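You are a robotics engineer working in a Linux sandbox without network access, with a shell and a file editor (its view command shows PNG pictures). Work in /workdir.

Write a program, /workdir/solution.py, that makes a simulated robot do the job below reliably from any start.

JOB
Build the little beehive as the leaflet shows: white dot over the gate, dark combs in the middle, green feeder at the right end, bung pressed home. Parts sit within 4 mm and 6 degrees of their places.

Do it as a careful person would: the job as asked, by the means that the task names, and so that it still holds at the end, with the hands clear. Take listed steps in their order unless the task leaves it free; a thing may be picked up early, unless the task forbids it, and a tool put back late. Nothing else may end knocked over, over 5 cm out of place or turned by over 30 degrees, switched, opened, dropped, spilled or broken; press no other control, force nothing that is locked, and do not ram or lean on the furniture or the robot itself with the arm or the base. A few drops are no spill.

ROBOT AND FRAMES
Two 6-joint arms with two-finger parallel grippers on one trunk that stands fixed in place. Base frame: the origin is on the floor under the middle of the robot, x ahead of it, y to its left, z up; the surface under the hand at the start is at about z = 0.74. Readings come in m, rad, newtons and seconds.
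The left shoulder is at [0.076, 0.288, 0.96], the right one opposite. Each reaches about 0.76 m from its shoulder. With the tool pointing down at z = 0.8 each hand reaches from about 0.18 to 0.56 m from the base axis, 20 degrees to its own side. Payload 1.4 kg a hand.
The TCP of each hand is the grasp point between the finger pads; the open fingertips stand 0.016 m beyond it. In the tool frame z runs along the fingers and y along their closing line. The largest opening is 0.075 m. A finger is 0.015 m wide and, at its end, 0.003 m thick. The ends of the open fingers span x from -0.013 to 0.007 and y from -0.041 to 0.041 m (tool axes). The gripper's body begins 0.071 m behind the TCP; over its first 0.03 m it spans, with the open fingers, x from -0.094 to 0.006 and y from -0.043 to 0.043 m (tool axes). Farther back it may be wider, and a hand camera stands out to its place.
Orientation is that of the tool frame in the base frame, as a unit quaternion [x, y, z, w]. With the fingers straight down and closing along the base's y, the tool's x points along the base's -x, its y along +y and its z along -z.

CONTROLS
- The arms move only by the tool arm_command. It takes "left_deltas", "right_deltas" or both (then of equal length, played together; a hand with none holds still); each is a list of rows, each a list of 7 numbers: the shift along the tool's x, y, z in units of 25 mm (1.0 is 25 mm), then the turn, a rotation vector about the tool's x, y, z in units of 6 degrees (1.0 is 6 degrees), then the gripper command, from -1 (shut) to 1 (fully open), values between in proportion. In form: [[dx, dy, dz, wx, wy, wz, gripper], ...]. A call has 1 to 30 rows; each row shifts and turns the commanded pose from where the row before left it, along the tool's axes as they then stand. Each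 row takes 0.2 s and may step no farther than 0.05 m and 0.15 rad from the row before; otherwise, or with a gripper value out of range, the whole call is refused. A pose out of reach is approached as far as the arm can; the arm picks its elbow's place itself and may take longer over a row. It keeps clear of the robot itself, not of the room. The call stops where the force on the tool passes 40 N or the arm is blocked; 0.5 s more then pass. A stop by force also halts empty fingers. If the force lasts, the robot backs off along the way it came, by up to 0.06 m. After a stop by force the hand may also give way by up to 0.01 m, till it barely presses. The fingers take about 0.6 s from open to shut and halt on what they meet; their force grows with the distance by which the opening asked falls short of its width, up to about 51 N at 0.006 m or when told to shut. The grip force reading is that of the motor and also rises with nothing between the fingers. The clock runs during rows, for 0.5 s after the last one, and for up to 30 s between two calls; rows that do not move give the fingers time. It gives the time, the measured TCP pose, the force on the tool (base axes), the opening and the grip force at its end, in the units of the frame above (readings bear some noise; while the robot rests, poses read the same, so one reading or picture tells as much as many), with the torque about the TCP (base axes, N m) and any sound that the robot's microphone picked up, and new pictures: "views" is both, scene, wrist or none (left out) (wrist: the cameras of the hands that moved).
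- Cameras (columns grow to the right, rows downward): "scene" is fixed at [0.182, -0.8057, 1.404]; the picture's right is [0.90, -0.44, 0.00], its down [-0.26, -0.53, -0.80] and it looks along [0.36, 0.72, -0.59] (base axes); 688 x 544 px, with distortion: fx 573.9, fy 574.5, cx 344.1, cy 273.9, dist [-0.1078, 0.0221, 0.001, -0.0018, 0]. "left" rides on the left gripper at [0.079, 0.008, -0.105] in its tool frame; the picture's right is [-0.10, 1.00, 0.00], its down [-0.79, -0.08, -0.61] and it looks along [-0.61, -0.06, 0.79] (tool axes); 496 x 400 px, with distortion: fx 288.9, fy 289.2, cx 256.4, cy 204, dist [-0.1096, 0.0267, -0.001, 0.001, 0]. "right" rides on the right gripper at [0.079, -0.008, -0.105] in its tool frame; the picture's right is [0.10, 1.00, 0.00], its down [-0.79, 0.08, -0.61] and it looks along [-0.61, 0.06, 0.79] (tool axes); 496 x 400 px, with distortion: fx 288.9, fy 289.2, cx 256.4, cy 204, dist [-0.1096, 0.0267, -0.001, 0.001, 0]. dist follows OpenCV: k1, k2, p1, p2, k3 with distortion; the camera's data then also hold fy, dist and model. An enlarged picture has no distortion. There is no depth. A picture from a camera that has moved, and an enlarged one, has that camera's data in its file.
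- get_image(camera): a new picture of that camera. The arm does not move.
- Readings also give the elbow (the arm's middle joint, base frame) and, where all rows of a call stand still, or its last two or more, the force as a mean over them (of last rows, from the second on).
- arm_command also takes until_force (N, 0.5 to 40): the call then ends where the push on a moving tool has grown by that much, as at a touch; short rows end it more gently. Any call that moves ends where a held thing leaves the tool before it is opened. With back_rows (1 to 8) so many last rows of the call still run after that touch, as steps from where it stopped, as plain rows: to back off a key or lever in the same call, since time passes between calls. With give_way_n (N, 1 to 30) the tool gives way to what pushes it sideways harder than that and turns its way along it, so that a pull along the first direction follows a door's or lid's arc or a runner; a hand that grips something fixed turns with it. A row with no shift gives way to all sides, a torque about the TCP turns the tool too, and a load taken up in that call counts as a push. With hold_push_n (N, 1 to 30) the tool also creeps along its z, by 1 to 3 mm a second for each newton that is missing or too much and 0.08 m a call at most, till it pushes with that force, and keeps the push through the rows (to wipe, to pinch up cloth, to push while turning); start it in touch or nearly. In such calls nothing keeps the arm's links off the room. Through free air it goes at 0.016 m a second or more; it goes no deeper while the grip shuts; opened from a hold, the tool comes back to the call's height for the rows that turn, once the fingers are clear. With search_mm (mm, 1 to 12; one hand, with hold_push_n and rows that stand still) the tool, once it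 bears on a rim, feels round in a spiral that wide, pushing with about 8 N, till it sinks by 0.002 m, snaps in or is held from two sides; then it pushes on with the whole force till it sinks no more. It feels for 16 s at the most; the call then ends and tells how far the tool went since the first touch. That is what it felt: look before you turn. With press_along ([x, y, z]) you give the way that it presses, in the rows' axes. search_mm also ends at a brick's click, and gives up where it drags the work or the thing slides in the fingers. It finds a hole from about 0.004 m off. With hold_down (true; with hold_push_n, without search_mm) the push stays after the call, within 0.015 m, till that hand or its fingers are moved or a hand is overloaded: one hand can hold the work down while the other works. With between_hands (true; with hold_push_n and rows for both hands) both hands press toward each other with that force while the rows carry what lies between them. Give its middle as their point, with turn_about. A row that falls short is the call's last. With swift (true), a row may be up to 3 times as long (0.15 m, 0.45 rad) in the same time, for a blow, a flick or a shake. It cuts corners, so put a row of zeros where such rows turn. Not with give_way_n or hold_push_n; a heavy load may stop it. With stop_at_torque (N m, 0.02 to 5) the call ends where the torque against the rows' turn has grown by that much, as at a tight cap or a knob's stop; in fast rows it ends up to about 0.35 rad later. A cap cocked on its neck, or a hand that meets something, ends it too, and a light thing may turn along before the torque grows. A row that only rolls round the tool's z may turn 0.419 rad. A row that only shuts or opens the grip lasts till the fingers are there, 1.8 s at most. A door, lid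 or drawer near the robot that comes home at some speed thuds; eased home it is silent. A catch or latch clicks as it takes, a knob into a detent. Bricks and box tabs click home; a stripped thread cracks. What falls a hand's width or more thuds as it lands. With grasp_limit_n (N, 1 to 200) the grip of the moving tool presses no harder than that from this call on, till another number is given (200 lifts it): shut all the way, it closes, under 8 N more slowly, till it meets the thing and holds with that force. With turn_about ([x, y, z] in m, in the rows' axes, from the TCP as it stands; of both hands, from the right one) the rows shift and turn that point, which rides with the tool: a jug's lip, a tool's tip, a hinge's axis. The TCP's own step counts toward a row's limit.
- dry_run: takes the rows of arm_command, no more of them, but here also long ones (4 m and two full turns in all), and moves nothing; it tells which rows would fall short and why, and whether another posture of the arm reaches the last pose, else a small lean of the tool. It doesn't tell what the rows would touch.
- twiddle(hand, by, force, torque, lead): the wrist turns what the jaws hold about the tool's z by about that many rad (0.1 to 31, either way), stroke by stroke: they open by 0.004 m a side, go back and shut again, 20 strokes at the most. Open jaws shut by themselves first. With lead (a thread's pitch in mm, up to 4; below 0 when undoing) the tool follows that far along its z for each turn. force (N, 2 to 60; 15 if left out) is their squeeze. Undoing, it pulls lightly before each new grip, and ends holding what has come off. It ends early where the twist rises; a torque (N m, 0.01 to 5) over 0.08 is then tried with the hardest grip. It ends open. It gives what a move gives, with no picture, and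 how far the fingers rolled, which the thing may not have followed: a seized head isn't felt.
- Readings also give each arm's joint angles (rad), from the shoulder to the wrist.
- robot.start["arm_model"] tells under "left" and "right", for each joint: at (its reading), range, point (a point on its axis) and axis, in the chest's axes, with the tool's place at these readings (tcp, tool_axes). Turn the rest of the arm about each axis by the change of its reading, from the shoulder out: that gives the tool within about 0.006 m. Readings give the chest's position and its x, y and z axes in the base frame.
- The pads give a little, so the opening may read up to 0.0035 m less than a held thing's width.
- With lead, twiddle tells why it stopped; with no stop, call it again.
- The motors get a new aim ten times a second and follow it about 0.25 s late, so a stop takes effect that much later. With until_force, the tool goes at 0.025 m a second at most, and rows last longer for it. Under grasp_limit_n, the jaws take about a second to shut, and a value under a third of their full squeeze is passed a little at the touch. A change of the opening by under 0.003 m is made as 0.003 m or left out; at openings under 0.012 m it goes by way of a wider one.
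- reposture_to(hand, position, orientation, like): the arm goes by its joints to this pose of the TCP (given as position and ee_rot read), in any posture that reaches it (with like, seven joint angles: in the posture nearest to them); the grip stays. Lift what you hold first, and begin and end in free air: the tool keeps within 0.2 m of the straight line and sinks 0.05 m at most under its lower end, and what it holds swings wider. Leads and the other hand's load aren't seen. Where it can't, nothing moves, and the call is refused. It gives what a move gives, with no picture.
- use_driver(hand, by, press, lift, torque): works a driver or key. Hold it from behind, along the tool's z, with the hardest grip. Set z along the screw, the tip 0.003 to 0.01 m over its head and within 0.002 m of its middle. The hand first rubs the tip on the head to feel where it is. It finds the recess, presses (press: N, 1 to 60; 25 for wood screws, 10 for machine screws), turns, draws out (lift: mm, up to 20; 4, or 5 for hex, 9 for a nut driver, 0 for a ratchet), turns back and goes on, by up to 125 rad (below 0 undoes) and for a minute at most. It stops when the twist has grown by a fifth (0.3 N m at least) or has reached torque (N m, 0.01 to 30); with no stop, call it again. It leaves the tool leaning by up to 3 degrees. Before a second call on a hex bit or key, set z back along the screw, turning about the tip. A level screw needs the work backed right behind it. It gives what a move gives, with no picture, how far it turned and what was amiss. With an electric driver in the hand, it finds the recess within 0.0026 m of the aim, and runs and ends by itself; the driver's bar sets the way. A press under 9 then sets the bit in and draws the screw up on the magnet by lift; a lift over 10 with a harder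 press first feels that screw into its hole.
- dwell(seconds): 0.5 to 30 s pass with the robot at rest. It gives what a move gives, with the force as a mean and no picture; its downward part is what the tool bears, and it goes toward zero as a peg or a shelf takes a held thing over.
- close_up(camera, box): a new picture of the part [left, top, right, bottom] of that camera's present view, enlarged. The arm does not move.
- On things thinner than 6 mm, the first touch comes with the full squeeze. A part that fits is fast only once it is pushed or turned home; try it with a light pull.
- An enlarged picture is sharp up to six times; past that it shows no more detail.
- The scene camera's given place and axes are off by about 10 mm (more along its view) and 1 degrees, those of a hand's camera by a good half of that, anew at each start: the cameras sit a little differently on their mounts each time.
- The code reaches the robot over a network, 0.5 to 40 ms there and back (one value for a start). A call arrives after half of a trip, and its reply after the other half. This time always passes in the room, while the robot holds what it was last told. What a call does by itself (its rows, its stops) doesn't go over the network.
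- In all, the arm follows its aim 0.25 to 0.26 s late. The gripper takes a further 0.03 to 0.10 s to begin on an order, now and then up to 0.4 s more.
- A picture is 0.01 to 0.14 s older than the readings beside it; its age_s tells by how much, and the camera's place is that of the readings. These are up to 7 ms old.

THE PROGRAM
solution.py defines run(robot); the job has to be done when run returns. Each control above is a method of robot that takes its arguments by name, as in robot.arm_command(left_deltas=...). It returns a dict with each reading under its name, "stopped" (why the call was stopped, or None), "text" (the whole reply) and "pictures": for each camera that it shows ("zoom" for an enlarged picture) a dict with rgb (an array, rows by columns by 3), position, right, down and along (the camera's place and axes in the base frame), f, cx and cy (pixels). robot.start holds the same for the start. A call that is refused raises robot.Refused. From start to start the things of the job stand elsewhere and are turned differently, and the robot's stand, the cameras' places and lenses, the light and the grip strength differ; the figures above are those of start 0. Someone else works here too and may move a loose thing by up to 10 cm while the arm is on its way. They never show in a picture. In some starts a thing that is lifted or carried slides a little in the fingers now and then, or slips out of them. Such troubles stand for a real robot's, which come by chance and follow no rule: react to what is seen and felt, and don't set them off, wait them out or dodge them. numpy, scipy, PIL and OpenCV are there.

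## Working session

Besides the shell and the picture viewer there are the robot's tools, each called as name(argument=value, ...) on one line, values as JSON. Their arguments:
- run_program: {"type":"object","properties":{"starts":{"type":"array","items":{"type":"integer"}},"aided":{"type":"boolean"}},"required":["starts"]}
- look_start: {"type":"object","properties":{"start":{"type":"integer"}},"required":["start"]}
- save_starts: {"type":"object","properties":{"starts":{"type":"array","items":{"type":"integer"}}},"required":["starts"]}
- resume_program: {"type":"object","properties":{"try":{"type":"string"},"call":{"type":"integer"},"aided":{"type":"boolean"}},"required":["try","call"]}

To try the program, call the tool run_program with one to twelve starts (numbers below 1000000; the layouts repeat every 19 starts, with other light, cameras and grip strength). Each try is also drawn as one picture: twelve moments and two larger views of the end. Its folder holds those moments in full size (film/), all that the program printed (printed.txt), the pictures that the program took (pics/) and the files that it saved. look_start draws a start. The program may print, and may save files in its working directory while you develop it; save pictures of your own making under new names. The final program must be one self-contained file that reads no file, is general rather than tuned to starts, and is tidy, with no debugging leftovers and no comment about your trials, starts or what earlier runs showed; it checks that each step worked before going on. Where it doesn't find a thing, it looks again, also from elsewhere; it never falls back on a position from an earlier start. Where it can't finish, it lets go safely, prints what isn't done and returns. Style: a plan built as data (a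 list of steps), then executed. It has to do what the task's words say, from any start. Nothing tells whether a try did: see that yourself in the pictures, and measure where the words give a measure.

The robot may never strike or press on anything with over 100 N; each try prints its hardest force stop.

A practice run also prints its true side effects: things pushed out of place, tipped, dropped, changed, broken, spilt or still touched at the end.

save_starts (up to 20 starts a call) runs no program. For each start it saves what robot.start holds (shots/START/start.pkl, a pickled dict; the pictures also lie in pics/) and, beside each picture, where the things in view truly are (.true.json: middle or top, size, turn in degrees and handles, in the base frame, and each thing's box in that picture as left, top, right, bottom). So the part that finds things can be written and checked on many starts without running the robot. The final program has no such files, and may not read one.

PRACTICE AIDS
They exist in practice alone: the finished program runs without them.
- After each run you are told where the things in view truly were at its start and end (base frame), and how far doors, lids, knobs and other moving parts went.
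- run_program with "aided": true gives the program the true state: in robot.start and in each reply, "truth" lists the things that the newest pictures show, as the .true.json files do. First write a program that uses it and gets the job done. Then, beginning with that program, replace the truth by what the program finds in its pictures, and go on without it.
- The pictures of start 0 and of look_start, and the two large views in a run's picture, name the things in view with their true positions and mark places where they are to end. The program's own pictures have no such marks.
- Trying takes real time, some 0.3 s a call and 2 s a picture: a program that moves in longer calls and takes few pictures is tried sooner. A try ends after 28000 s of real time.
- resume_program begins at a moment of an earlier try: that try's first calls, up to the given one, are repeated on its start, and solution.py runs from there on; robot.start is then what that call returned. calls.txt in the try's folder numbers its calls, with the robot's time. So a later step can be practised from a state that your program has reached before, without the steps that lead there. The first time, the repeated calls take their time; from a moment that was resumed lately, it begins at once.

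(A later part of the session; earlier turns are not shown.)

```bash
cd /workdir/dev; cat s6_plan.py
```

```text
from s5_find import *  #dev

# ---------------------------------------------------------------- the parts, and how to hold them

LEANS = (12, 25, 35, 45, 54, 62, 70)
ROUND = range(0, 360, 20)
LIFT, SLIDE = False, True
TIP = (3, 0, 12)


def hand_spheres(opening):
    """Centres and radii of spheres that cover a hand."""
    body = [(-44, 0, -120, 33), (-44, 0, -165, 36), (-44, 0, -225, 42), (10, 0, -114, 10), (35, 0, -114, 10), (60, 0, -114, 11)]
    body += [(x, y, z, 8) for x, z in ((85.5, -106.5), (88.5, -123.5), (78.5, -116.5), (95.5, -113.5)) for y in (-12, 12)]
    body += [(x, y, -78, 17) for x in (-82, -44, -7) for y in (-29, 0, 29)]
    finger = [(x, 14, -62, 9) for x in (-69, -46, -23, 0)] + [(x, 12, -46, 8) for x in (-53, -26, 1)]
    finger += [(-38, 8, -30, 6.5), (2, 8, -30, 6.5)]
    tip = [(-22, 3.3, -12, 3.3), (5, 3.3, -12, 3.3), (-13, 2.5, 0, 2.5), (5, 2.5, 0, 2.5), (-3.5, 1.5, 14, 1.5), (5.4, 1.5, 14, 1.5)]
    rows = np.array(body + [(x, s * (y + 500 * opening), z, r) for x, y, z, r in finger + tip for s in (-1, 1)]) / 1000
    return rows[:, :3], rows[:, 3]


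CENTRES, RADII = hand_spheres(0)
FINGERS = CENTRES[:, 2] > -0.04
RADII, COUNTS = RADII + np.where(FINGERS, -0.003, 0.002), np.where(FINGERS, 2.0, 1.0)


def distances(P, bodies, far=0.07):
    """How far points are from the nearest body, up to `far`."""
    flat_P = P.reshape(-1, 3)
    d = np.full(len(flat_P), far)
    low = np.nonzero(flat_P[:, 2] < max([apply(b.T, b.shape.corners)[:, 2].max() for b in bodies] + [-9]) + far)[0]
    x, y, z = flat_P[low].T.copy()
    for body in bodies:
        box = apply(body.T, body.shape.corners)
        (x0, y0, z0), (x1, y1, z1) = box.min(0) - far, box.max(0) + far
        near = low[(x > x0) & (x < x1) & (y > y0) & (y < y1) & (z > z0) & (z < z1)]
        for chunk in np.array_split(near, len(near) // 20000 + 1) if len(near) else ():
            d[chunk] = np.minimum(d[chunk], body.shape.depth(apply(inv(body.T), flat_P[chunk])))
    return d.reshape(P.shape[:-1])


def carried(T, P):
    """Points (..., n, 3) that ride on poses (..., 4, 4)."""
    return P @ np.swapaxes(T[..., :3, :3], -1, -2) + T[..., None, :3, 3]


def raised(T, height):
    T = T.copy()
    T[..., 2, 3] += height
    return T


def crowding(clear):
    """The cost of passing this close to something."""
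    return np.where(clear < 0, np.inf, 2.5 * np.maximum(1 - clear / 0.014, 0) ** 2)


class Kind:
    """A sort of part: its shape, how many ways round it looks the same, its weight, and its grasps.

    Each spot is (point, headings, width, opening, cost, whether the part may only be slid), in mm and degrees;
    `pad` is the point between the fingers that goes there.
    """

    def __init__(self, shape, turns=1, weight=0.0, rise=0.03, spots=(), pad=(0, 0, 0), passable=False, skews=()):
        self.shape, self.turns, self.weight, self.rise, self.skews = shape, turns, weight, rise, skews
        self.round = turns > 2
        size = shape.hi - shape.lo
        grid = [np.linspace(a, b, int(n / 0.022) + 2) for a, b, n in zip(shape.lo, shape.hi, size)]
        P = np.stack(np.meshgrid(*grid), -1).reshape(-1, 3)
        self.skin = P[((P == shape.lo) | (P == shape.hi)).any(1)]
        rows = [(pose(np.array(point) / 1000, tool_axes(*np.radians([heading, lean]))) @ pose(np.array(pad) / -1000),
                 width / 1000, opening / 1000, cost + (lean / 48) ** 2, slide)
                for point, headings, width, opening, cost, slide in spots for heading in headings for lean in LEANS]
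        if rows:
            G, width, opening, cost, slide = (np.array(column) for column in zip(*rows))
            spheres = np.array([hand_spheres(each)[0] for each in opening])
            P = carried(G, spheres)
            own = np.min([distances(P + UP * h, [Body("", shape, np.eye(4))]) for h in (0, 0.02, 0.045)], 0) - RADII
            cost = cost + crowding(own[:, ~FINGERS].min(1))
            ok = np.isfinite(cost)
            self.G, self.width, self.opening, self.cost, self.slide, self.spheres, P = (
                each[ok] for each in (G, width, opening, cost, slide, spheres, P))
            apart = np.array([(np.linalg.norm(p[:, None] - P[:, None], axis=3) - RADII - RADII[:, None]).min((1, 2))
                              for p in P]) if passable else None
            self.clash = None if apart is None else crowding(0.5 * (apart - 0.016))

    def unlike(self, G):
        """How far each grasp is from this one."""
        return ((self.G - G) ** 2).sum((1, 2)) / 0.05 + ((self.G - G)[:, :3, 3] ** 2).sum(1) / 0.02 ** 2

    def nearest(self, G):
        return self.unlike(G).argmin()

    def copies(self, T):
        """The poses in which the part looks the same."""
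        return np.array([T @ flat(0, 0, 0, 2 * math.pi * k / self.turns) for k in range(self.turns)])


def frame_kind(shape):
    spots = [((0, y, 99), (h,), 18, 31, (y / 36) ** 2, LIFT)
             for h in (90, -90) for y in np.sign(h) * np.array([-42, -28, -14, 0, 20])]
    return Kind(shape, 2, 0.8, 0.11, spots, passable=True)


def make_kinds():
    posts = [((x, -68, 36), (0, 90, 180, 270), 20, 42, cost, way) for x in (-34, 34) for cost, way in ((8, LIFT), (0, SLIDE))]
    rails = [((x, 96.6, 36), (0, 180), 11, 34, 1, SLIDE) for x in (-70, 0, 70)]
    rails += [((x, y, 36), (90, 270), 11, 34, 1, SLIDE) for x in (-124.8, 124.8) for y in (-15, 50)]
    walls = [((x, y, 100), (0, 180), 14, 40, (x / 40) ** 2, LIFT) for x in (-68, -34, 0, 34, 68) for y in (-66, 66)]
    walls += [((x, y, 98), (90, 270), 14, 40, 3 + abs(y) / 20, LIFT) for x in (-111, 111) for y in (-30, 0, 30)]
    handle = [((x, 0, 85), (0, 180), 20, 46, (x / 30) ** 2, LIFT) for x in (-32, -16, 0, 16, 32)]
    handle += [((x, 0, 93), (0, 180), 20, 46, 0, SLIDE) for x in (-24, 0, 24)]
    return {
        "floor": Kind(floor_shape(), 1, 3.5, 0.025, posts + rails),
        "gate": Kind(gate_shape(), 2, 0.2, 0.035, [((x, 0, 36), (0, 180), 8, 32, abs(x) / 8, LIFT) for x in (-12, 0, 12)]),
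        "box": Kind(box_shape(), 1, 3.6, 0.05, walls),
        "comb": frame_kind(frame_shape(DARK, 9.9)),
        "foundation": frame_kind(frame_shape(PINE, 1)),
        "feeder": frame_kind(feeder_shape()),
        "crown board": Kind(crown_shape(), 2, 1.3, 0.03, [((0, 0, 15), ROUND, 52, 75, 0, LIFT)], TIP),
        "bung": Kind(bung_shape(), len(ROUND), 0.2, 0.04, [((0, 0, 22), ROUND, 38, 58, 0, LIFT)], TIP),
        "roof": Kind(roof_shape(), 2, 3.5, 0.075, handle, passable=True, skews=(15, 28, 40, 50)),
        "frame": Kind(any_frame_shape(), 2),
        "rack": Kind(rack_shape(), 2), "gate block": Kind(holder_shape(), 2), "leaflet": Kind(leaflet_shape())}


class Part(Body):
    def __init__(self, name, kind, T):
        super().__init__(name, kind.shape, T)
        self.kind, self.snapped, self.pushes, self.haunts = kind, False, 0, []
        self.sureness = 0.0 if name in ("floor", "box", "frame") else np.inf  # of its way round, or a frame's sort
        self.votes = np.zeros(3)


# ---------------------------------------------------------------- planning

HANDS = tuple(SIDE)
REGRASP, HANDOVER = 9.0, 6.0


def spacing(T, shape, bodies):
    """The least gap, seen from above, between a shape's outline at poses (..., 4, 4) and the bodies' outlines."""
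    mine = carried(T, shape.corners)[..., :2]
    least = np.full(T.shape[:-2], 1.0)
    for body in bodies:
        theirs = apply(body.T, body.shape.corners)[:, :2]
        axes = np.concatenate([np.broadcast_to(body.T[:2, :3], T[..., :2, :3].shape), T[..., :2, :3]], -1)
        axes = axes / np.maximum(np.linalg.norm(axes, axis=-2, keepdims=True), 0.3)
        a, b = mine @ axes, theirs @ axes
        apart = np.maximum(a.min(-2) - b.max(-2), b.min(-2) - a.max(-2))
        least = np.minimum(least, np.where(np.linalg.norm(axes, axis=-2) > 0.9, apart, -1).max(-1))
    return least


def level_poses(x, y, z, yaw):
    x, y, z, yaw = np.broadcast_arrays(x, y, z, yaw)
    T = np.tile(np.eye(4), x.shape + (1, 1))
    T[..., 0, 0], T[..., 0, 1], T[..., 1, 0], T[..., 1, 1] = np.cos(yaw), -np.sin(yaw), np.sin(yaw), np.cos(yaw)
    T[..., :3, 3] = np.stack([x, y, z], -1)
    return T


class Planner:
    """Chooses grasps, resting places on the way and the hive's site, from what the arms can reach."""

    def __init__(self, arms, room, parts):
        self.arms, self.room, self.parts, self.rng = arms, room, parts, np.random.default_rng(0)
        self.table, self.shunned = None, {}

    def map_table(self, seen):
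        """Notes the area that the things stand on and, from the points seen of it, where the table begins."""
        used = np.vstack([apply(part.T, part.shape.corners)[:, :2] for part in self.parts])
        self.table = ConvexHull(used).equations
        near = min(np.percentile(seen[:, 0], 0.1), used[:, 0].min()) - 0.015
        self.room[0].local = pose((max(near - self.room[0].shape.lo[0], 0.0), 0, 0))

    def others(self, part):
        """The parts that stay behind when this one is taken."""
        return [other for other in self.parts if part not in other.line() and not isinstance(other.line()[-1], Arm)]

    def on_table(self, T, shape):
        """Whether the shape keeps to the area that the things stood on at first, which is surely table."""
        P = carried(T, shape.corners)[..., :2]
        return (P @ self.table[:, :2].T + self.table[:, 2]).max((-1, -2)) < 0.02

    def holding(self, kind, stations, bodies, rise, itself=(), spheres=None):
        """The cost [station, hand, grasp] of holding a part at each station, and of lifting it straight up."""
        T = (stations[:, None] if stations.ndim == 3 else stations) @ kind.G
        cost, above = np.empty((len(T), 2, len(kind.G))), raised(T, np.where(kind.slide, 0.03, max(rise, 0.04)))
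        for h, hand in enumerate(HANDS):
            margin = self.arms[hand].joints_for(T)[1]
            ok = margin > 0.02
            margin[ok] = np.minimum(margin[ok], self.arms[hand].joints_for(above[ok])[1] + 0.02)
            cost[:, h] = np.where(margin > 0.02, 3 * np.maximum(1 - margin / 0.3, 0) ** 2 + 200 * np.maximum(0.07 - margin, 0), np.inf)
        s, g = np.nonzero(np.isfinite(cost).any(1))
        P = carried(T[s, g], kind.spheres[g] if spheres is None else spheres)
        d = np.minimum(distances(P, bodies), distances(P + 0.035 * UP, bodies))
        d = np.minimum(d, distances(P, itself) + np.where(FINGERS, -0.002, 0.008))
        cost[s, :, g] += crowding(((d - RADII) * COUNTS).min(1) / (1 + kind.weight / 5))[:, None]
        return cost + kind.cost / 2

    def stuck(self, part, stations):
        """The cost [station, 1, grasp] of sliding: infinite where something stands in the straight way."""
        start, others, t = part.T, self.others(part), np.linspace(0.15, 0.85, 6)[:, None]
        turn = wrap(np.arctan2(stations[:, 1, 0], stations[:, 0, 0]) - yaw_of(start))
        p = start[:3, 3] + t[..., None] * (stations[:, :3, 3] - start[:3, 3])
        way = level_poses(p[..., 0], p[..., 1], TABLE_Z, yaw_of(start) + t * turn)
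        free = (spacing(way, part.shape, others) > min(0.004, spacing(start, part.shape, others))).all(0)
        return np.where(part.kind.slide & ~free[:, None, None], np.inf, 0)

    def picking(self, part, starts):
        """The cost [hand, grasp] of taking a part, and the turn by which the closing fingers are to set it straight."""
        kind, others = part.kind, self.others(part)
        riders = [other for other in self.parts if other.parent is part]
        cost = self.holding(kind, starts, others + riders + self.room, kind.rise).min(0)
        skew = np.zeros(cost.shape)
        for angle in np.radians([s * a for a in kind.skews for s in (-1, 1)]):
            turned = np.array([[start @ pose(p) @ flat(0, 0, 0, angle) @ pose(-p) for p in kind.G[:, :3, 3]] for start in starts])
            wide = self.holding(kind, turned, others + self.room, kind.rise, [part], hand_spheres(OPEN)[0])
            room = spacing(turned, kind.shape, others)[:, None]
            wide = (wide + np.where(room > -0.012, 450 * np.maximum(0.012 - room, 0), np.inf)).min(0) + 2 + 6 * abs(angle)
            cost, skew = np.minimum(cost, wide), np.where(wide < cost, angle, skew)
        return cost + self.shunned.get(part, 0.0), skew

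    def shun(self, part, hand, g):
        """Makes a grasp that failed, and those much like it, less attractive."""
        alike = np.exp(-part.kind.unlike(part.kind.G[g]))
        self.shunned[part] = self.shunned.get(part, 0.0) + 2.5 * np.outer(np.array(HANDS) == hand, alike)

    def table_stations(self, part, count):
        """Free places on the table near a part, upright."""
        n = 6000
        x, y = (part.T[:2, 3] + self.rng.normal(size=(n, 2)) * self.rng.uniform(0.02, 0.16, (n, 1))).T
        T = level_poses(x, y, TABLE_Z, self.rng.uniform(0, 2 * math.pi, n))
        return T[self.on_table(T, part.shape) & (spacing(T, part.shape, self.others(part)) > 0.02)][:count]

    def air_stations(self, part):
        """Places between the two arms where a part may change hands."""
        T = level_poses(*np.meshgrid((0.35, 0.4, 0.45), (-0.06, 0, 0.06), (0.87, 0.92, 0.96), np.radians(range(0, 360, 20))))
        T = T.reshape(-1, 4, 4)
        return T[distances(carried(T, part.kind.skin), self.others(part) + self.room).min(1) > 0.04]

    def ways(self, part, starts, far):
        """All ways of coming to hold a part: rounds of (cost [hand, grasp], the moves that lead to each)."""
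        kind, others = part.kind, self.others(part)
        if isinstance(part.parent, Arm):
            cost = np.full((2, len(kind.G)), np.inf)
            cost[HANDS.index(part.parent.side), kind.nearest(inv(part.local))] = 0.0
            rounds = [(cost, lambda h, g: [])]
        else:
            cost, skew = self.picking(part, starts)
            rounds = [(cost, lambda h, g: [("take", HANDS[h], g, skew[h, g])])]
        if not far:
            return rounds
        table = self.table_stations(part, 260)
        at_table = self.holding(kind, table, others + self.room, kind.rise)
        moved = 8 * np.linalg.norm(table[:, :2, 3] - part.T[:2, 3], axis=1)

        def regrasp(cost, moves, extra):
            down = (cost + at_table + extra).reshape(len(table), -1)
            up = (down.min(1) + moved + REGRASP)[:, None, None] + at_table

            def trace(h, g):
                s = up[:, h, g].argmin()
                return moves(*np.unravel_index(down[s].argmin(), cost.shape)) + [("put", table[s]), ("take", HANDS[h], g, 0)]
            return up.min(0), trace

        def handover(cost, moves):
            across = (cost + at_air)[:, ::-1, :, None] + kind.clash + at_air[:, :, None, :] + HANDOVER

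            def trace(h, g):
                s, first = np.unravel_index(across[:, h, :, g].argmin(), across[:, h, :, g].shape)
                return moves(1 - h, first) + [("pass", air[s], HANDS[h], g)]
            return across.min((0, 2)), trace

        if len(table):
            rounds.append(regrasp(*rounds[0], self.stuck(part, table)))
            rounds.append(regrasp(*rounds[1], 0.0))
        if kind.clash is not None:
            air = self.air_stations(part)
            at_air = self.holding(kind, air, others + self.room, 0.0) + np.where(kind.slide, np.inf, 0)
            rounds += [handover(*each) for each in rounds] if len(air) else []
        return rounds

    def route(self, part, goal, afresh=False):
        """The cheapest list of moves that brings a part to its goal, or None; `afresh` asks for another grasp."""
        kind, others = part.kind, self.others(part)
        goals = kind.copies(goal)
        placing = self.holding(kind, goals, others + self.room, kind.rise, spheres=hand_spheres(kind.width.max())[0])
        placing += np.where(kind.slide & (goal[2, 3] > TABLE_Z + 0.005), np.inf, 0)
        placing += self.stuck(part, goals)
        for far in (False, True):
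            rounds = self.ways(part, part.T[None], far)
            total = np.array([cost + placing for cost, _ in rounds])
            total[0] += 30 * afresh
            if total.min() < (np.inf if far else REGRASP):
                k, s, h, g = np.unravel_index(total.argmin(), total.shape)
                self.last = total.min()  #dev
                return rounds[k][1](h, g) + [("put", goals[s])]
        return None

    def site(self, jobs):
        """Where to build: the pose of the floor from which all (part, place on the floor) are easiest to do."""
        floor = jobs[0][0]
        ways = [[cost for cost, _ in self.ways(part, part.kind.copies(part.T), not part.kind.round)] for part, _ in jobs]

        def free(spots, most):
            heaps = [level_poses(*some.T[:2], TABLE_Z, some[:, 2]) for some in np.array_split(spots, len(spots) // 20000 + 1)]
            heaps = [T[self.on_table(T, floor.shape)] for T in heaps]
            return np.concatenate([T[spacing(T, floor.shape, self.others(floor)) > 0.008] for T in heaps])[:most]

        def best(sites, count, hindered=True):
            toil = [self.toil(sites[k:k + 200], jobs, ways, hindered) for k in range(0, len(sites), 200)]
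            return sites[np.argsort(np.concatenate(toil))[:count]]

        spots = self.rng.uniform((0.42, -0.15, -math.pi), (0.76, 0.3, math.pi), (300000, 3))
        sites = free(spots[np.argsort(spots[:, 0] + self.rng.exponential(0.15, len(spots)))], 2500)
        sites = best(best(np.concatenate([floor.T[None], sites]), 80, False), 5)
        for _ in range(3):
            spots = np.array([(*site[:2, 3], yaw_of(site)) for site in sites] * 100)
            sites = best(np.concatenate([sites, free(spots + self.rng.normal(size=spots.shape) * (0.008, 0.008, 0.07), 40)]), 5)
        return sites[0]

    def toil(self, sites, jobs, ways, hindered):
        """The cost of building at each site; `hindered` counts in how the hive there hinders taking the parts."""
        floor = jobs[0][0]
        built, waiting = [], self.others(floor)
        total = 3 * np.maximum(1 - spacing(sites, floor.shape, waiting) / 0.03, 0) ** 2
        for (part, place), (direct, *roundabout) in zip(jobs, ways):
            kind, waiting = part.kind, [other for other in waiting if other is not part]
            roundabout = np.minimum(np.min(roundabout + [direct + 30], 0), 60.0)
            if hindered and part is not floor:
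                P = carried(np.linalg.inv(sites)[:, None] @ part.T @ kind.G, kind.spheres)
                free, direct = direct.min(), direct + crowding(((distances(P, built) - RADII) * COUNTS).min(-1))[:, None]
                roundabout = roundabout + np.minimum(direct.min((1, 2), keepdims=True), 99) - min(free, 99)
            inside = crowding((distances(carried(place @ kind.G, kind.spheres), built) - RADII)[:, ~FINGERS].min(1))
            placing = self.holding(kind, sites @ place, waiting + self.room, kind.rise) + inside
            placing += self.stuck(part, sites) if part is floor else np.where(kind.slide, np.inf, 0)
            stays = (sites == part.T).all((1, 2))
            total += np.where(stays, 0.0, np.minimum((np.minimum(direct, roundabout) + placing).min((1, 2)), 200))
            built.append(Body("", part.shape, place))
            self.detail = (self.detail if len(built) > 1 else []) + [total.copy()]  #dev
        self.best, self.detail = total.min(), np.diff(np.array(self.detail)[:, total.argmin()], prepend=0)  #dev
        return total

    def figure(self, arm, q):
        """Centres and radii of spheres that cover an arm at joint readings (..., 6)."""
        centres, radii = hand_spheres(arm.gap if arm.held else max(arm.gap, arm.opening))
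        elbow, wrist = np.moveaxis(arm.joints_at(q)[..., 1:3, :], -2, 0)
        forearm = np.stack([elbow + t * (wrist - elbow) for t in (0, 0.25, 0.5, 0.75, 1)], -2)
        return np.concatenate([carried(arm.pose_at(q), centres), forearm], -2), np.r_[radii, np.full(5, 0.055)]

    def clearance(self, arm):
        """How far a hand, with what it holds, is from the things on the table."""
        P, radii = self.figure(arm, arm.q)
        if arm.held:
            P, radii = np.r_[P, apply(arm.held.T, arm.held.kind.skin)], np.r_[radii, np.zeros(len(arm.held.kind.skin))]
        return (distances(P, self.others(arm.held) + self.room[:1]) - radii).min()

    def refuge(self, arm):
        """The nearest place on the table where the hand can put down what it holds."""
        part = arm.held
        table = self.table_stations(part, 260)
        cost = self.holding(part.kind, table, self.others(part) + self.room, 0.0)
        cost = cost[:, HANDS.index(arm.side), part.kind.nearest(inv(part.local))]
        if not np.isfinite(cost).any():
            raise Mishap(f"no room for the {part.name}")
        return table[(cost + 8 * np.linalg.norm(table[:, :2, 3] - part.T[:2, 3], axis=1)).argmin()]

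    def landing(self, part):
        """Where a part would first touch something if it were lowered straight down."""
        drops = np.arange(0, 0.4, 0.003)
        clear = distances(apply(part.T, part.kind.skin) - drops[:, None, None] * UP, self.others(part) + self.room)
        return raised(part.T, -drops[(clear.min(1) < 0).argmax()])

    def parking(self, arm, eye, watched):
        """Joint readings at which an arm is out of the way, and hides few of these points from the scene camera."""
        side = SIDE[arm.side]
        T = np.array([pose(shoulder(arm.side) + [r * math.cos(a), r * math.sin(a), z], tool_axes(a + roll, lean))
                      for a in side * np.radians([15, 35, 55, 75, 95]) for r in (0.22, 0.28) for z in (0.0, 0.05)
                      for lean in (0.1, 0.4) for roll in (-1.2, 0, 1.2)])
        q, margin = arm.joints_for(T)
        P, radii = self.figure(arm, q)
        aside = ((P - eye) ** 2).sum(-1)[..., None] - ((P - eye) @ unit(watched - eye).T) ** 2
        hidden = (aside < (radii[:, None] + 0.01) ** 2).any(1).mean(1)
        clear = (distances(P, self.room) - radii).min(1)
        return q[(hidden + 0.012 * np.abs(q[:, [0, 5]]).sum(1) + (margin < 0.15) + (clear < 0.02)).argmin()]

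    def path(self, arm, goal, slide=False):
        """Joint readings, one a row, that lead to the goal's clear of everything, keeping a held part level."""
        held, start = arm.held, arm.q
        bodies = self.others(held) + self.room + self.arms[OTHER[arm.side]].bodies()
        other = self.arms[OTHER[arm.side]].held
        bodies += [] if other in (None, held) else [other]
        ends = arm.pose_at(np.array([start, goal]))
        ups = held.local[:3, 2] if held else None
        t = np.linspace(0, 4, 33)
        hats = np.maximum(1 - np.abs(t[:, None] - np.arange(5)), 0)

        def trace(knots):
            """Knots (..., 3, 6) hold the progress, a shift, a turn and a lean, on top of the straight way in joints."""
            u = hats[:, 1:4] @ knots[..., :1] + hats[:, 4:]
            bump = hats[:, 1:4] @ knots[..., 1:]
            T = arm.pose_at(start + u * (goal - start))
            if held:
                want = unit((1 - u) * (ends[0, :3, :3] @ ups) + u * (ends[1, :3, :3] @ ups))
                turn = Rotation.from_rotvec(np.cross(T[..., :3, :3] @ ups, want).reshape(-1, 3))
                T[..., :3, :3] = turn.as_matrix().reshape(T[..., :3, :3].shape) @ T[..., :3, :3]
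            else:
                T[..., :3, :3] = T[..., :3, :3] @ Rotation.from_rotvec(bump.reshape(-1, 5)[:, 4:] * [0, 1, 0]).as_matrix().reshape(T[..., :3, :3].shape)
            T[..., :3, :3] = level_poses(0, 0, 0, bump[..., 3])[..., :3, :3] @ T[..., :3, :3]
            T[..., :3, 3] += bump[..., :3]
            if slide:
                T[..., 2, 3] = ends[0, 2, 3] + u[..., 0] * (ends[1, 2, 3] - ends[0, 2, 3])
            q, margin = arm.joints_for(T)
            P, radii = self.figure(arm, q)
            clear = (distances(P, bodies) - radii).min(-1)
            if held:
                skin = carried(T @ held.local, held.kind.skin)
                clear = np.minimum(clear, distances(skin, [b for b in bodies if not (slide and b is self.room[0])]).min(-1))
            steps = np.linalg.norm(np.diff(T[..., :3, 3], axis=-2), axis=-1) + 0.12 * np.abs(np.diff(q, axis=-2)).max(-1)
            gone = np.pad(np.cumsum(steps, -1), [(0, 0)] * (steps.ndim - 1) + [(1, 0)])
            slope = 0.0 if slide else 0.2
            need = np.minimum(clear[..., :1] + slope * gone, clear[..., -1:] + slope * (gone[..., -1:] - gone))
            need = np.minimum(need - 0.003, 0.003 if slide else 0.016)
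            reach = np.minimum(0.05, np.minimum(margin[..., :1], margin[..., -1:]) - 0.01)
            wrong = np.maximum(need - clear, 0) + 0.2 * np.maximum(reach - margin, 0) + np.maximum(steps.max(-1) - 0.09, 0)[..., None]
            near = (np.maximum(1 - clear[..., 1:] / 0.035, 0) ** 2 * steps).sum(-1)
            return gone[..., -1] + 4 * near + 60 * wrong.sum(-1), wrong.max(-1), q, gone, clear

        best = np.zeros((3, 6))
        best[:, 0] = (0.25, 0.5, 0.75)
        cost, wrong, q, gone, clear = trace(best)
        sigma = np.array([0.15, 0.05, 0.05, 0.05, 0.2, 0.2]) * (0.4 if slide else 1.0)
        for attempt in range(14):
            if wrong <= 0 and (cost < 1.35 * gone[-1] or attempt >= 4):
                break
            scale = self.rng.uniform(0.1, 1.0 if attempt % 4 < 2 else 0.4, (40, 1, 1))
            knots = best + sigma * scale * (self.rng.normal(size=(40, 3, 6)) + self.rng.normal(size=(40, 1, 6)))
            if attempt == 0:
                knots[:20, :, 0] = (0.02, 0.5, 0.98)
                knots[:20, :, 3] = np.linspace(0.02, 0.17, 20)[:, None]
                knots[:20:2, :, [1, 2, 4, 5]] = 0
            knots[..., 0] = np.clip(knots[..., 0], 0, 1)
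            tried = trace(knots)
            k = tried[0].argmin()
            if tried[0][k] < cost:
                best, (cost, wrong, q, gone, clear) = knots[k], (each[k] for each in tried)
        if wrong > 0.004:
            raise Mishap("no free way")
        pace = np.minimum(np.clip(0.9 * clear, 0.014, 0.045), 0.012 + 0.35 * np.minimum(gone, gone[-1] - gone))
        rows = np.r_[0, np.cumsum(np.diff(gone) / pace[1:] + 1e-9)]
        at = np.linspace(0, rows[-1], int(rows[-1]) + 3)[1:]
        return np.stack([np.interp(at, rows, each) for each in q.T], -1)
```

```bash
cd /workdir/dev; cat s7_cell.py
```

```text
from s6_plan import *  #dev
from scipy.optimize import linear_sum_assignment

# ---------------------------------------------------------------- knowing where things are

FLAT = spread((1, 1, 0.3), (0.05, 0.05, 1))
SCENE = spread((10, 10, 18), 1.2)
GLIMPSED = spread((9, 9, 6), (1, 1, 5))
TABLE_TOP = np.pad(pixels((0.3, -0.45), (0.9, 0.6), 0.05).reshape(-1, 2), ((0, 0), (0, 1))) + TABLE_Z * UP
FRAMES, FRAME_COUNTS = ("comb", "feeder", "foundation"), (2, 1, 3)
TOP_BAR = np.c_[np.zeros(9), np.linspace(-0.048, 0.048, 9), np.full(9, 0.0972)]
DOT = np.insert(np.r_[circle(0.011, 8)[1:], [(0, 0)]] + (0, 0.0654), 1, -0.0735, axis=1)
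HALF_TURN = flat(0, 0, 0, math.pi)
SURE = 4.0


class Cell:
    """The robot with all that it knows of the table."""

    def __init__(self, robot):
        self.robot, self.belief, self.kinds = robot, Belief(), make_kinds()
        self.parts, self.lost, self.heard = [], [], ""
        self.arms = {hand: Arm(hand, robot, self.belief, self.on_reply) for hand in HANDS}
        self.scene = Body("scene", None, camera_pose(robot.start["pictures"]["scene"]))
        self.belief.reset(self.scene, SCENE)
        self.overview = View(robot.start["pictures"]["scene"], self.scene)
        table = [block((250, 1150), (-650, 800), (600, 1000 * TABLE_Z), TABLE)]
        stand = [block((-100, 170), (-420, 420), (800, 925), BLACK), block((-90, 0), (-45, 45), (900, 1700), BLACK)]
        wall = [block((-300, 1200), (-800, -635), (0, 1150), ANY)]
        self.room = [Body("room", Shape(solids, 0.5), np.eye(4)) for solids in (table, stand, wall)]
        self.planner = Planner(self.arms, self.room, self.parts)
        self.watch(TABLE_TOP)
        for name in ("box", "roof", "leaflet", "rack", "floor", "crown board", "gate block", "bung"):
            self.expect(name, place=(*MIDDLE, TABLE_Z))
        for x in RACK_SLOTS:
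            self.expect("frame", self.part("rack"), (x / 1000, 0, 0.009))
        self.expect("gate", self.part("gate block"), (0, 0, 0.006))

    def watch(self, points):
        """Has idle arms wait where they leave these points in sight."""
        self.parks = {hand: self.planner.parking(arm, self.scene.T[:3, 3], points) for hand, arm in self.arms.items()}

    def on_reply(self, reply):
        self.heard += str(reply.get("heard") or "")
        for arm in self.arms.values():
            arm.read(reply)

    def note(self, *words):  #dev
        pass  #dev

    def part(self, name):
        return next(part for part in self.parts + self.lost if part.name == name)

    def group(self, part):
        """A part and all that rides on it."""
        return [part] + [other for other in self.parts + self.lost if part in other.line()[1:]]

    def doubt(self, part, cov):
        self.belief.fade(part, np.ones(6), cov)

    def robot_bodies(self):
        return [body for arm in self.arms.values() for body in arm.bodies()]

    def bodies(self):
        return self.parts + self.room[:1] + self.robot_bodies()

    def travel(self, arm, T, slide=False):
        q, margin = arm.joints_for(T)
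        if margin < -0.02:
            raise Mishap("out of reach")
        arm.follow(self.planner.path(arm, np.clip(q, LOW + 0.02, HIGH - 0.02), slide), learn=not slide)

    def park(self, arm):
        if not arm.held and np.abs(arm.q - self.parks[arm.side]).max() > 0.15:
            arm.follow(self.planner.path(arm, self.parks[arm.side]))

    # ------------------------------------------------------------ looking

    def picture(self, camera, box=None):
        reply = self.robot.get_image(camera=camera) if box is None else self.robot.close_up(camera=camera, box=box)
        return next(iter(reply["pictures"].values()))

    def hand_view(self, arm):
        return View(self.picture(arm.side), arm.camera)

    def scene_view(self, parts, border=0.0):
        """The scene camera's picture, enlarged round these parts."""
        around = np.vstack([apply(part.T, part.shape.corners) for part in parts])
        uv, size = self.overview.project(np.r_[around - border, around + border])[0], self.overview.size
        half = size / 2 * np.clip(((np.ptp(uv, axis=0) + 16) / size).max(), 0.17, 1.0)
        middle = np.clip((uv.min(0) + uv.max(0)) / 2, half, size - half)
        return View(self.picture("scene", [int(k) for k in np.r_[middle - half, middle + half]]), self.scene)

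    def fit(self, views, shown=None, span=56):
        """Corrects what is known by these views; tells how well each part fits, leaving out those that do not."""
        shown = list(self.parts if shown is None else shown)
        while shown:
            fit = self.belief.fit(views, shown, self.bodies(), span)
            rated = {part: fit.quality(part) for part in shown}
            bad = [part for part, (share, count, _) in rated.items()
                   if count >= 14 and share < 0.36 and fit.quality(part, creases=True)[0] < 0.55]
            self.note("fit", fit, views, rated, bad)  #dev
            if not bad:
                self.belief.absorb(fit)
                break
            fit.undo()
            shown = [part for part in shown if part not in bad]
        for part in shown:
            if part.name == "frame":
                self.weigh_colours(part, views)
            elif part.sureness < 3 * SURE:
                self.weigh_sides(part, views)
        return {part: rated[part][2] for part in shown}

    def glance(self, view, part, points, normal):
        """How plainly a view shows these points on a face of a part, and their tones."""
        P, eye = apply(part.T, points), view.camera.T[:3, 3]
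        rays, (uv, z) = unit(P - eye), view.project(P)
        seen = view.inside(uv) & (z > 0.02) & (cast(eye, rays, self.bodies())[0] > np.linalg.norm(P - eye, axis=1) - 0.003)
        return seen * np.clip(-5 * rays @ part.T[:3, :3] @ normal - 0.5, 0, 1), tones(sample(view.soft, uv[None])[0])

    def weigh_colours(self, frame, views):
        """Gathers what the colour of a frame's top bar tells of its sort."""
        for view in views:
            plain, tone = self.glance(view, frame, TOP_BAR, UP)
            dark, green = suits(tone, DARK), suits(tone, GREEN)
            frame.votes += np.array([dark, green, suits(tone, PINE) * (1 - dark) * (1 - green)]) @ plain
        frame.sureness = np.ptp(np.sort(frame.votes)[1:]) / 2

    def support(self, part, view):
        """How well a view bears out the way round that a part stands: by the box's dot, or by the floor's edges."""
        if part.name == "box":
            plain, tone = self.glance(view, part, DOT, (0, -1, 0))
            return plain @ (2 * suits(tone, WHITE) - suits(tone, BLUE))
        edges = Edges(view, part, self.bodies(), 4.0, 1500)
        if not edges.count:
            return 0.0
        edges.match(4)
        found = np.minimum(1.0, 2 * (edges.score * (np.abs(edges.place) < 1.8)).max(1))
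        return 0.07 * (found - 0.45)[edges.lit].sum()

    def weigh_sides(self, part, views):
        """Compares a part's looks with those that it would have half a turn round, and keeps the likelier way."""
        ways, support = [part.local, part.local @ HALF_TURN], np.zeros(2)
        for k, part.local in enumerate(ways):
            support[k] = sum(self.support(part, view) for view in views)
        part.sureness += support[0] - support[1]
        self.note("sides", part.name, support, part.sureness)  #dev
        part.local = ways[int(part.sureness < 0)]
        if part.sureness < 0:
            self.belief.fade(part, np.array([-1, -1, 1, -1, -1, 1]), 0.0)
            part.sureness *= -1

    @staticmethod
    def in_hand(arm, mm, deg):
        """The doubt about a held part's pose that comes from its shifting and turning between the fingers."""
        A = adjoint(inv(arm.held.local))
        return A @ spread(mm, deg) @ A.T

    def best_of(self, part, starts, cov, views):
        """Fits a part on trial from each start and leaves it where it fits best.

        Tells the share and the number of its edge points that were found there.
        """
        group, tried = self.group(part), []
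        for part.local in starts:
            trial = Belief()
            trial.reset(part, cov)
            fit = trial.fit(views, group, group + [body for body in self.bodies() if body not in group])
            share, count, _ = fit.quality(creases=True)
            tried.append(((share * count + 2) / (count + 6), share * count, part.local))
        share, found, part.local = max(tried, key=lambda each: each[0] * (each[1] + 2))
        self.note("best of", part.name, np.array([each[0] for each in tried]) * 10, round(found), twist(starts[0], part.local))  #dev
        return share, found

    def slack(self, part):
        """How far a part may have shifted unnoticed."""
        if isinstance(part.parent, Arm):
            return self.in_hand(part.parent, (10, 2, 10), (3, 7, 3))
        return spread((12, 12, 0.3), (0.05, 0.05, 6)) if part.parent is None else spread((9, 9, 6), (4, 4, 6))

    def round_about(self, part):
        """A part's pose, and those that lie a step or two aside of it or of its last seat."""
        if isinstance(part.parent, Arm):
            return [part.local]
        seat = next((local for parent, local in part.haunts[::-1] if parent and parent is part.parent), part.local)
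        steps = [(x, 0, 0.002) for x in (-0.018, -0.009, 0.009, 0.018)] + [(0, y, 0.002) for y in (-0.009, 0.009)]
        return [part.local] + [seat @ pose(step) for step in steps]

    def has_shifted(self, part, views, swivels=()):
        """Moves a part to where it fits clearly better, if there is such a place near by."""
        start = part.local
        starts = self.round_about(part) + [pose(R=ry(math.radians(angle))) @ start for angle in swivels]
        share_here, found_here = self.best_of(part, [start], 1e-3 * self.slack(part), views)
        share, found = self.best_of(part, starts, self.slack(part), views)
        if share > max(share_here + 0.08, 0.55 * (gap(start, part.local)[1] > 0.2)) and found > 1.15 * found_here + 2:
            return True
        part.local = start
        return False

    def look(self, arm, *focus):
        """Looks with a hand and, enlarged round the parts in focus, with the scene camera."""
        views = [self.hand_view(arm)] + ([self.scene_view(focus)] if focus else [])
        if arm.held:
            self.doubt(arm.held, self.in_hand(arm, 0.7, 0.7))
        fitting = self.fit(views)
        stacks = {part.line()[-1] for part in focus if part.parent in self.parts and fitting.get(part, 0.0) < 0.35}
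        for base in stacks:
            self.doubt(base, 0.5 * self.slack(base))
        fitting, before = self.fit(views) if stacks else fitting, {part: part.local for part in focus}
        suspects = [part for part in focus if fitting.get(part, 0.0) < (0.75 if part in self.planner.shunned else 0.45)]
        astray = [part for part in suspects if part not in fitting or self.has_shifted(part, views)]
        if not astray:
            return
        for part in astray:
            if part is arm.held and part not in fitting:
                self.has_shifted(part, views, (-14, 14, -28, 28, -42, 42))
            self.doubt(part, self.slack(part) * (0.1 if part in fitting or part is arm.held else 1.0))
        fitting = self.fit(views, [part for part in self.parts if part in astray or part in fitting])
        for part in astray:
            if part not in fitting:
                part.local = before[part]
                raise Astray([each for each in part.line() if each in self.parts and each not in fitting][-1])

    # ------------------------------------------------------------ searching

    def expect(self, name, parent=None, place=(0, 0, 0)):
        """Adds a part that is still to be found."""
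        part = Part(name, self.kinds[name], pose(place))
        part.parent, part.near = parent, (MIDDLE, REACH)
        self.lost.append(part)
        self.belief.reset(part, spread((1.5, 1.5, 0.5), (0.5, 0.5, 1)))
        return part

    def lose(self, part):
        """Counts a part, with all that rides on it, as not where it was."""
        if part.parent not in self.arms.values():
            part.haunts.append((part.parent, part.local))
        part.attach(None)
        part.near, group = (part.T[:2, 3], np.full(2, 0.25)), self.group(part)
        self.lost += [each for each in group if each not in self.lost]
        self.parts[:] = [each for each in self.parts if each not in group]
        part.sureness = np.inf if np.isinf(part.sureness) else 0.0

    def glimpsed(self, part, camera):
        """The doubt about a part that stands on a line of sight, at a height that is as unsure as the camera is."""
        ray = apply(inv(part.T), camera.T[:3, 3]) - part.shape.centre
        along = np.diag([0.0, 0, 0, 1, 1, 0])
        along[:3, 2] = ray / ray[2]
        J = along @ self.belief.sway(camera, part.T)
        return GLIMPSED + J @ self.belief.P @ J.T

    def plant(self, part, camera):
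        """Stands a part on the table; where it seemed to hover or lean, the camera is mostly to blame."""
        seen, level = inv(camera.T) @ part.T, flat(*part.T[:2, 3], TABLE_Z, yaw_of(part.T))
        self.belief.lean(self.belief.sway(camera, part.T)[2:5], twist(part.T, level)[2:5], GLIMPSED[2:5, 2:5])
        eye, middle = camera.T[:3, 3], apply(camera.T @ seen, part.shape.centre)
        middle += (eye - middle) * (TABLE_Z + part.shape.centre[2] - middle[2]) / (eye - middle)[2]
        part.T = flat(*middle, yaw_of(camera.T @ seen)) @ pose(-part.shape.centre)

    def spot(self, part, colours):
        """Seeks a lost part in one view, where it has been and where its colours are; its edges must fit too."""
        group, last = self.group(part), part.T
        colours.explain(self.parts)
        options = [(parent, local) for parent, local in part.haunts[:-3:-1] if parent not in self.lost]
        options += [(None, T) for _, T in colours.candidates(group, pose(TABLE_Z * UP), part.kind.turns, *part.near)]
        for part.parent, part.local in options:
            score, seen = colours.score(group)
            self.note("candidate", part, score, seen)  #dev
            if part.parent is None and (score < 0.2 or seen < 0.45):
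                continue
            view = self.scene_view(group, 0.012) if colours.view.camera is self.scene else colours.view
            ways = self.round_about(part) if part.parent else [part.local]
            ways += [part.local @ HALF_TURN] * (part.sureness < SURE)
            share, _ = self.best_of(part, ways, spread(7, 6) if part.parent else self.glimpsed(part, view.camera), [view])
            self.note("tried", part, colours.score(group)[0], share)  #dev
            if share > 0.45 and colours.score(group)[0] + share > (0.8 if part.name == "leaflet" or part.parent else 1.1):
                if part.parent is None:
                    self.plant(part, view.camera)
                self.belief.reset(part, spread(4, 3) if part.parent else spread((100, 100, 0.3), (0.05, 0.05, 10)))
                self.lost[:] = [each for each in self.lost if each not in group]
                self.parts += group
                self.fit([view], group, 14)
                return
        part.parent, part.local = None, last

    def name_frames(self):
        """Shares out the names among the frames in the rack by the colours that they have shown."""
        frames, sorts = [part for part in self.parts if part.name == "frame"], np.repeat(range(3), FRAME_COUNTS)
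        shares = np.array([frame.votes / (frame.votes.sum() + 2) for frame in frames])
        for frame, sort in zip(frames, sorts[linear_sum_assignment(shares[:, sorts], maximize=True)[1]]):
            frame.name, frame.kind, frame.sureness = FRAMES[sort], self.kinds[FRAMES[sort]], np.inf
            frame.shape = frame.kind.shape
        self.note("frames", *[f"{frame.name[:3]}{frame.votes.round()}" for frame in frames])  #dev

    def study(self, view):
        """Corrects what is known by a view, and seeks the lost parts in it."""
        self.fit([view])
        colours, tried = None, []
        while roots := [part for part in self.lost if part.parent is None and part not in tried]:
            if colours is None or gap(colours.stance, view.camera.T)[1] > 0.008:
                colours, tried = Colours(view, self.robot_bodies() + self.room[1:2]), []
            tried.append(roots[0])
            self.spot(roots[0], colours)

    def look_out(self, hand, azimuth, reach, lean):
        """Takes a hand high over the table and studies what it sees from there."""
        arm, azimuth = self.arms[hand], SIDE[hand] * math.radians(azimuth)
        at = shoulder(hand) + [reach * math.cos(azimuth), reach * math.sin(azimuth), 0.03]
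        self.park(self.arms[OTHER[hand]])
        self.travel(arm, pose(at, tool_axes(1.3 * azimuth, math.radians(lean))))
        self.study(self.hand_view(arm))

    def unknown(self):
        return self.lost + [part for part in self.parts if part.sureness < SURE]

    def search(self):
        """Looks from above and then from ever more places, till all parts are found and known for sure."""
        if not self.unknown():
            return
        for arm in self.arms.values():
            self.park(arm)
        self.study(View(self.picture("scene"), self.scene))
        places = [(hand, azimuth, reach, lean) for hand in HANDS for azimuth in (35, 10, -20, -45)
                  for reach, lean in ((0.38, 20), (0.28, 0)) if not self.arms[hand].held]

        def aside(hand, azimuth, reach, lean):
            aim = shoulder(hand) + (reach + 0.03 + 0.007 * lean) * rz(SIDE[hand] * math.radians(azimuth))[:, 0]
            return np.linalg.norm(aim[:2] - self.unknown()[0].line()[-1].T[:2, 3])

        while self.unknown() and places:
            places.sort(key=lambda place: aside(*place))
            with contextlib.suppress(Mishap):
                self.look_out(*places.pop(0))

    def calibrate(self):
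        """Learns how far off the cameras and arms are, doubting anew what was learnt while few things were known."""
        self.doubt(self.scene, SCENE)
        for part in self.parts:
            self.doubt(part, spread((8, 8, 0.1), (0, 0, 2)) * (0.01 if part.parent else 1.0))
        for arm in self.arms.values():
            self.belief.reset(arm, arm.unknown)
            self.park(arm)
        self.overview = View(self.picture("scene"), self.scene)
        self.fit([self.overview, self.scene_view([part for part in self.parts if part.name != "leaflet"])], span=14)
        for hand in HANDS:
            for azimuth in (10, -20, -45):
                with contextlib.suppress(Mishap):
                    self.look_out(hand, azimuth, 0.38, 20)
```

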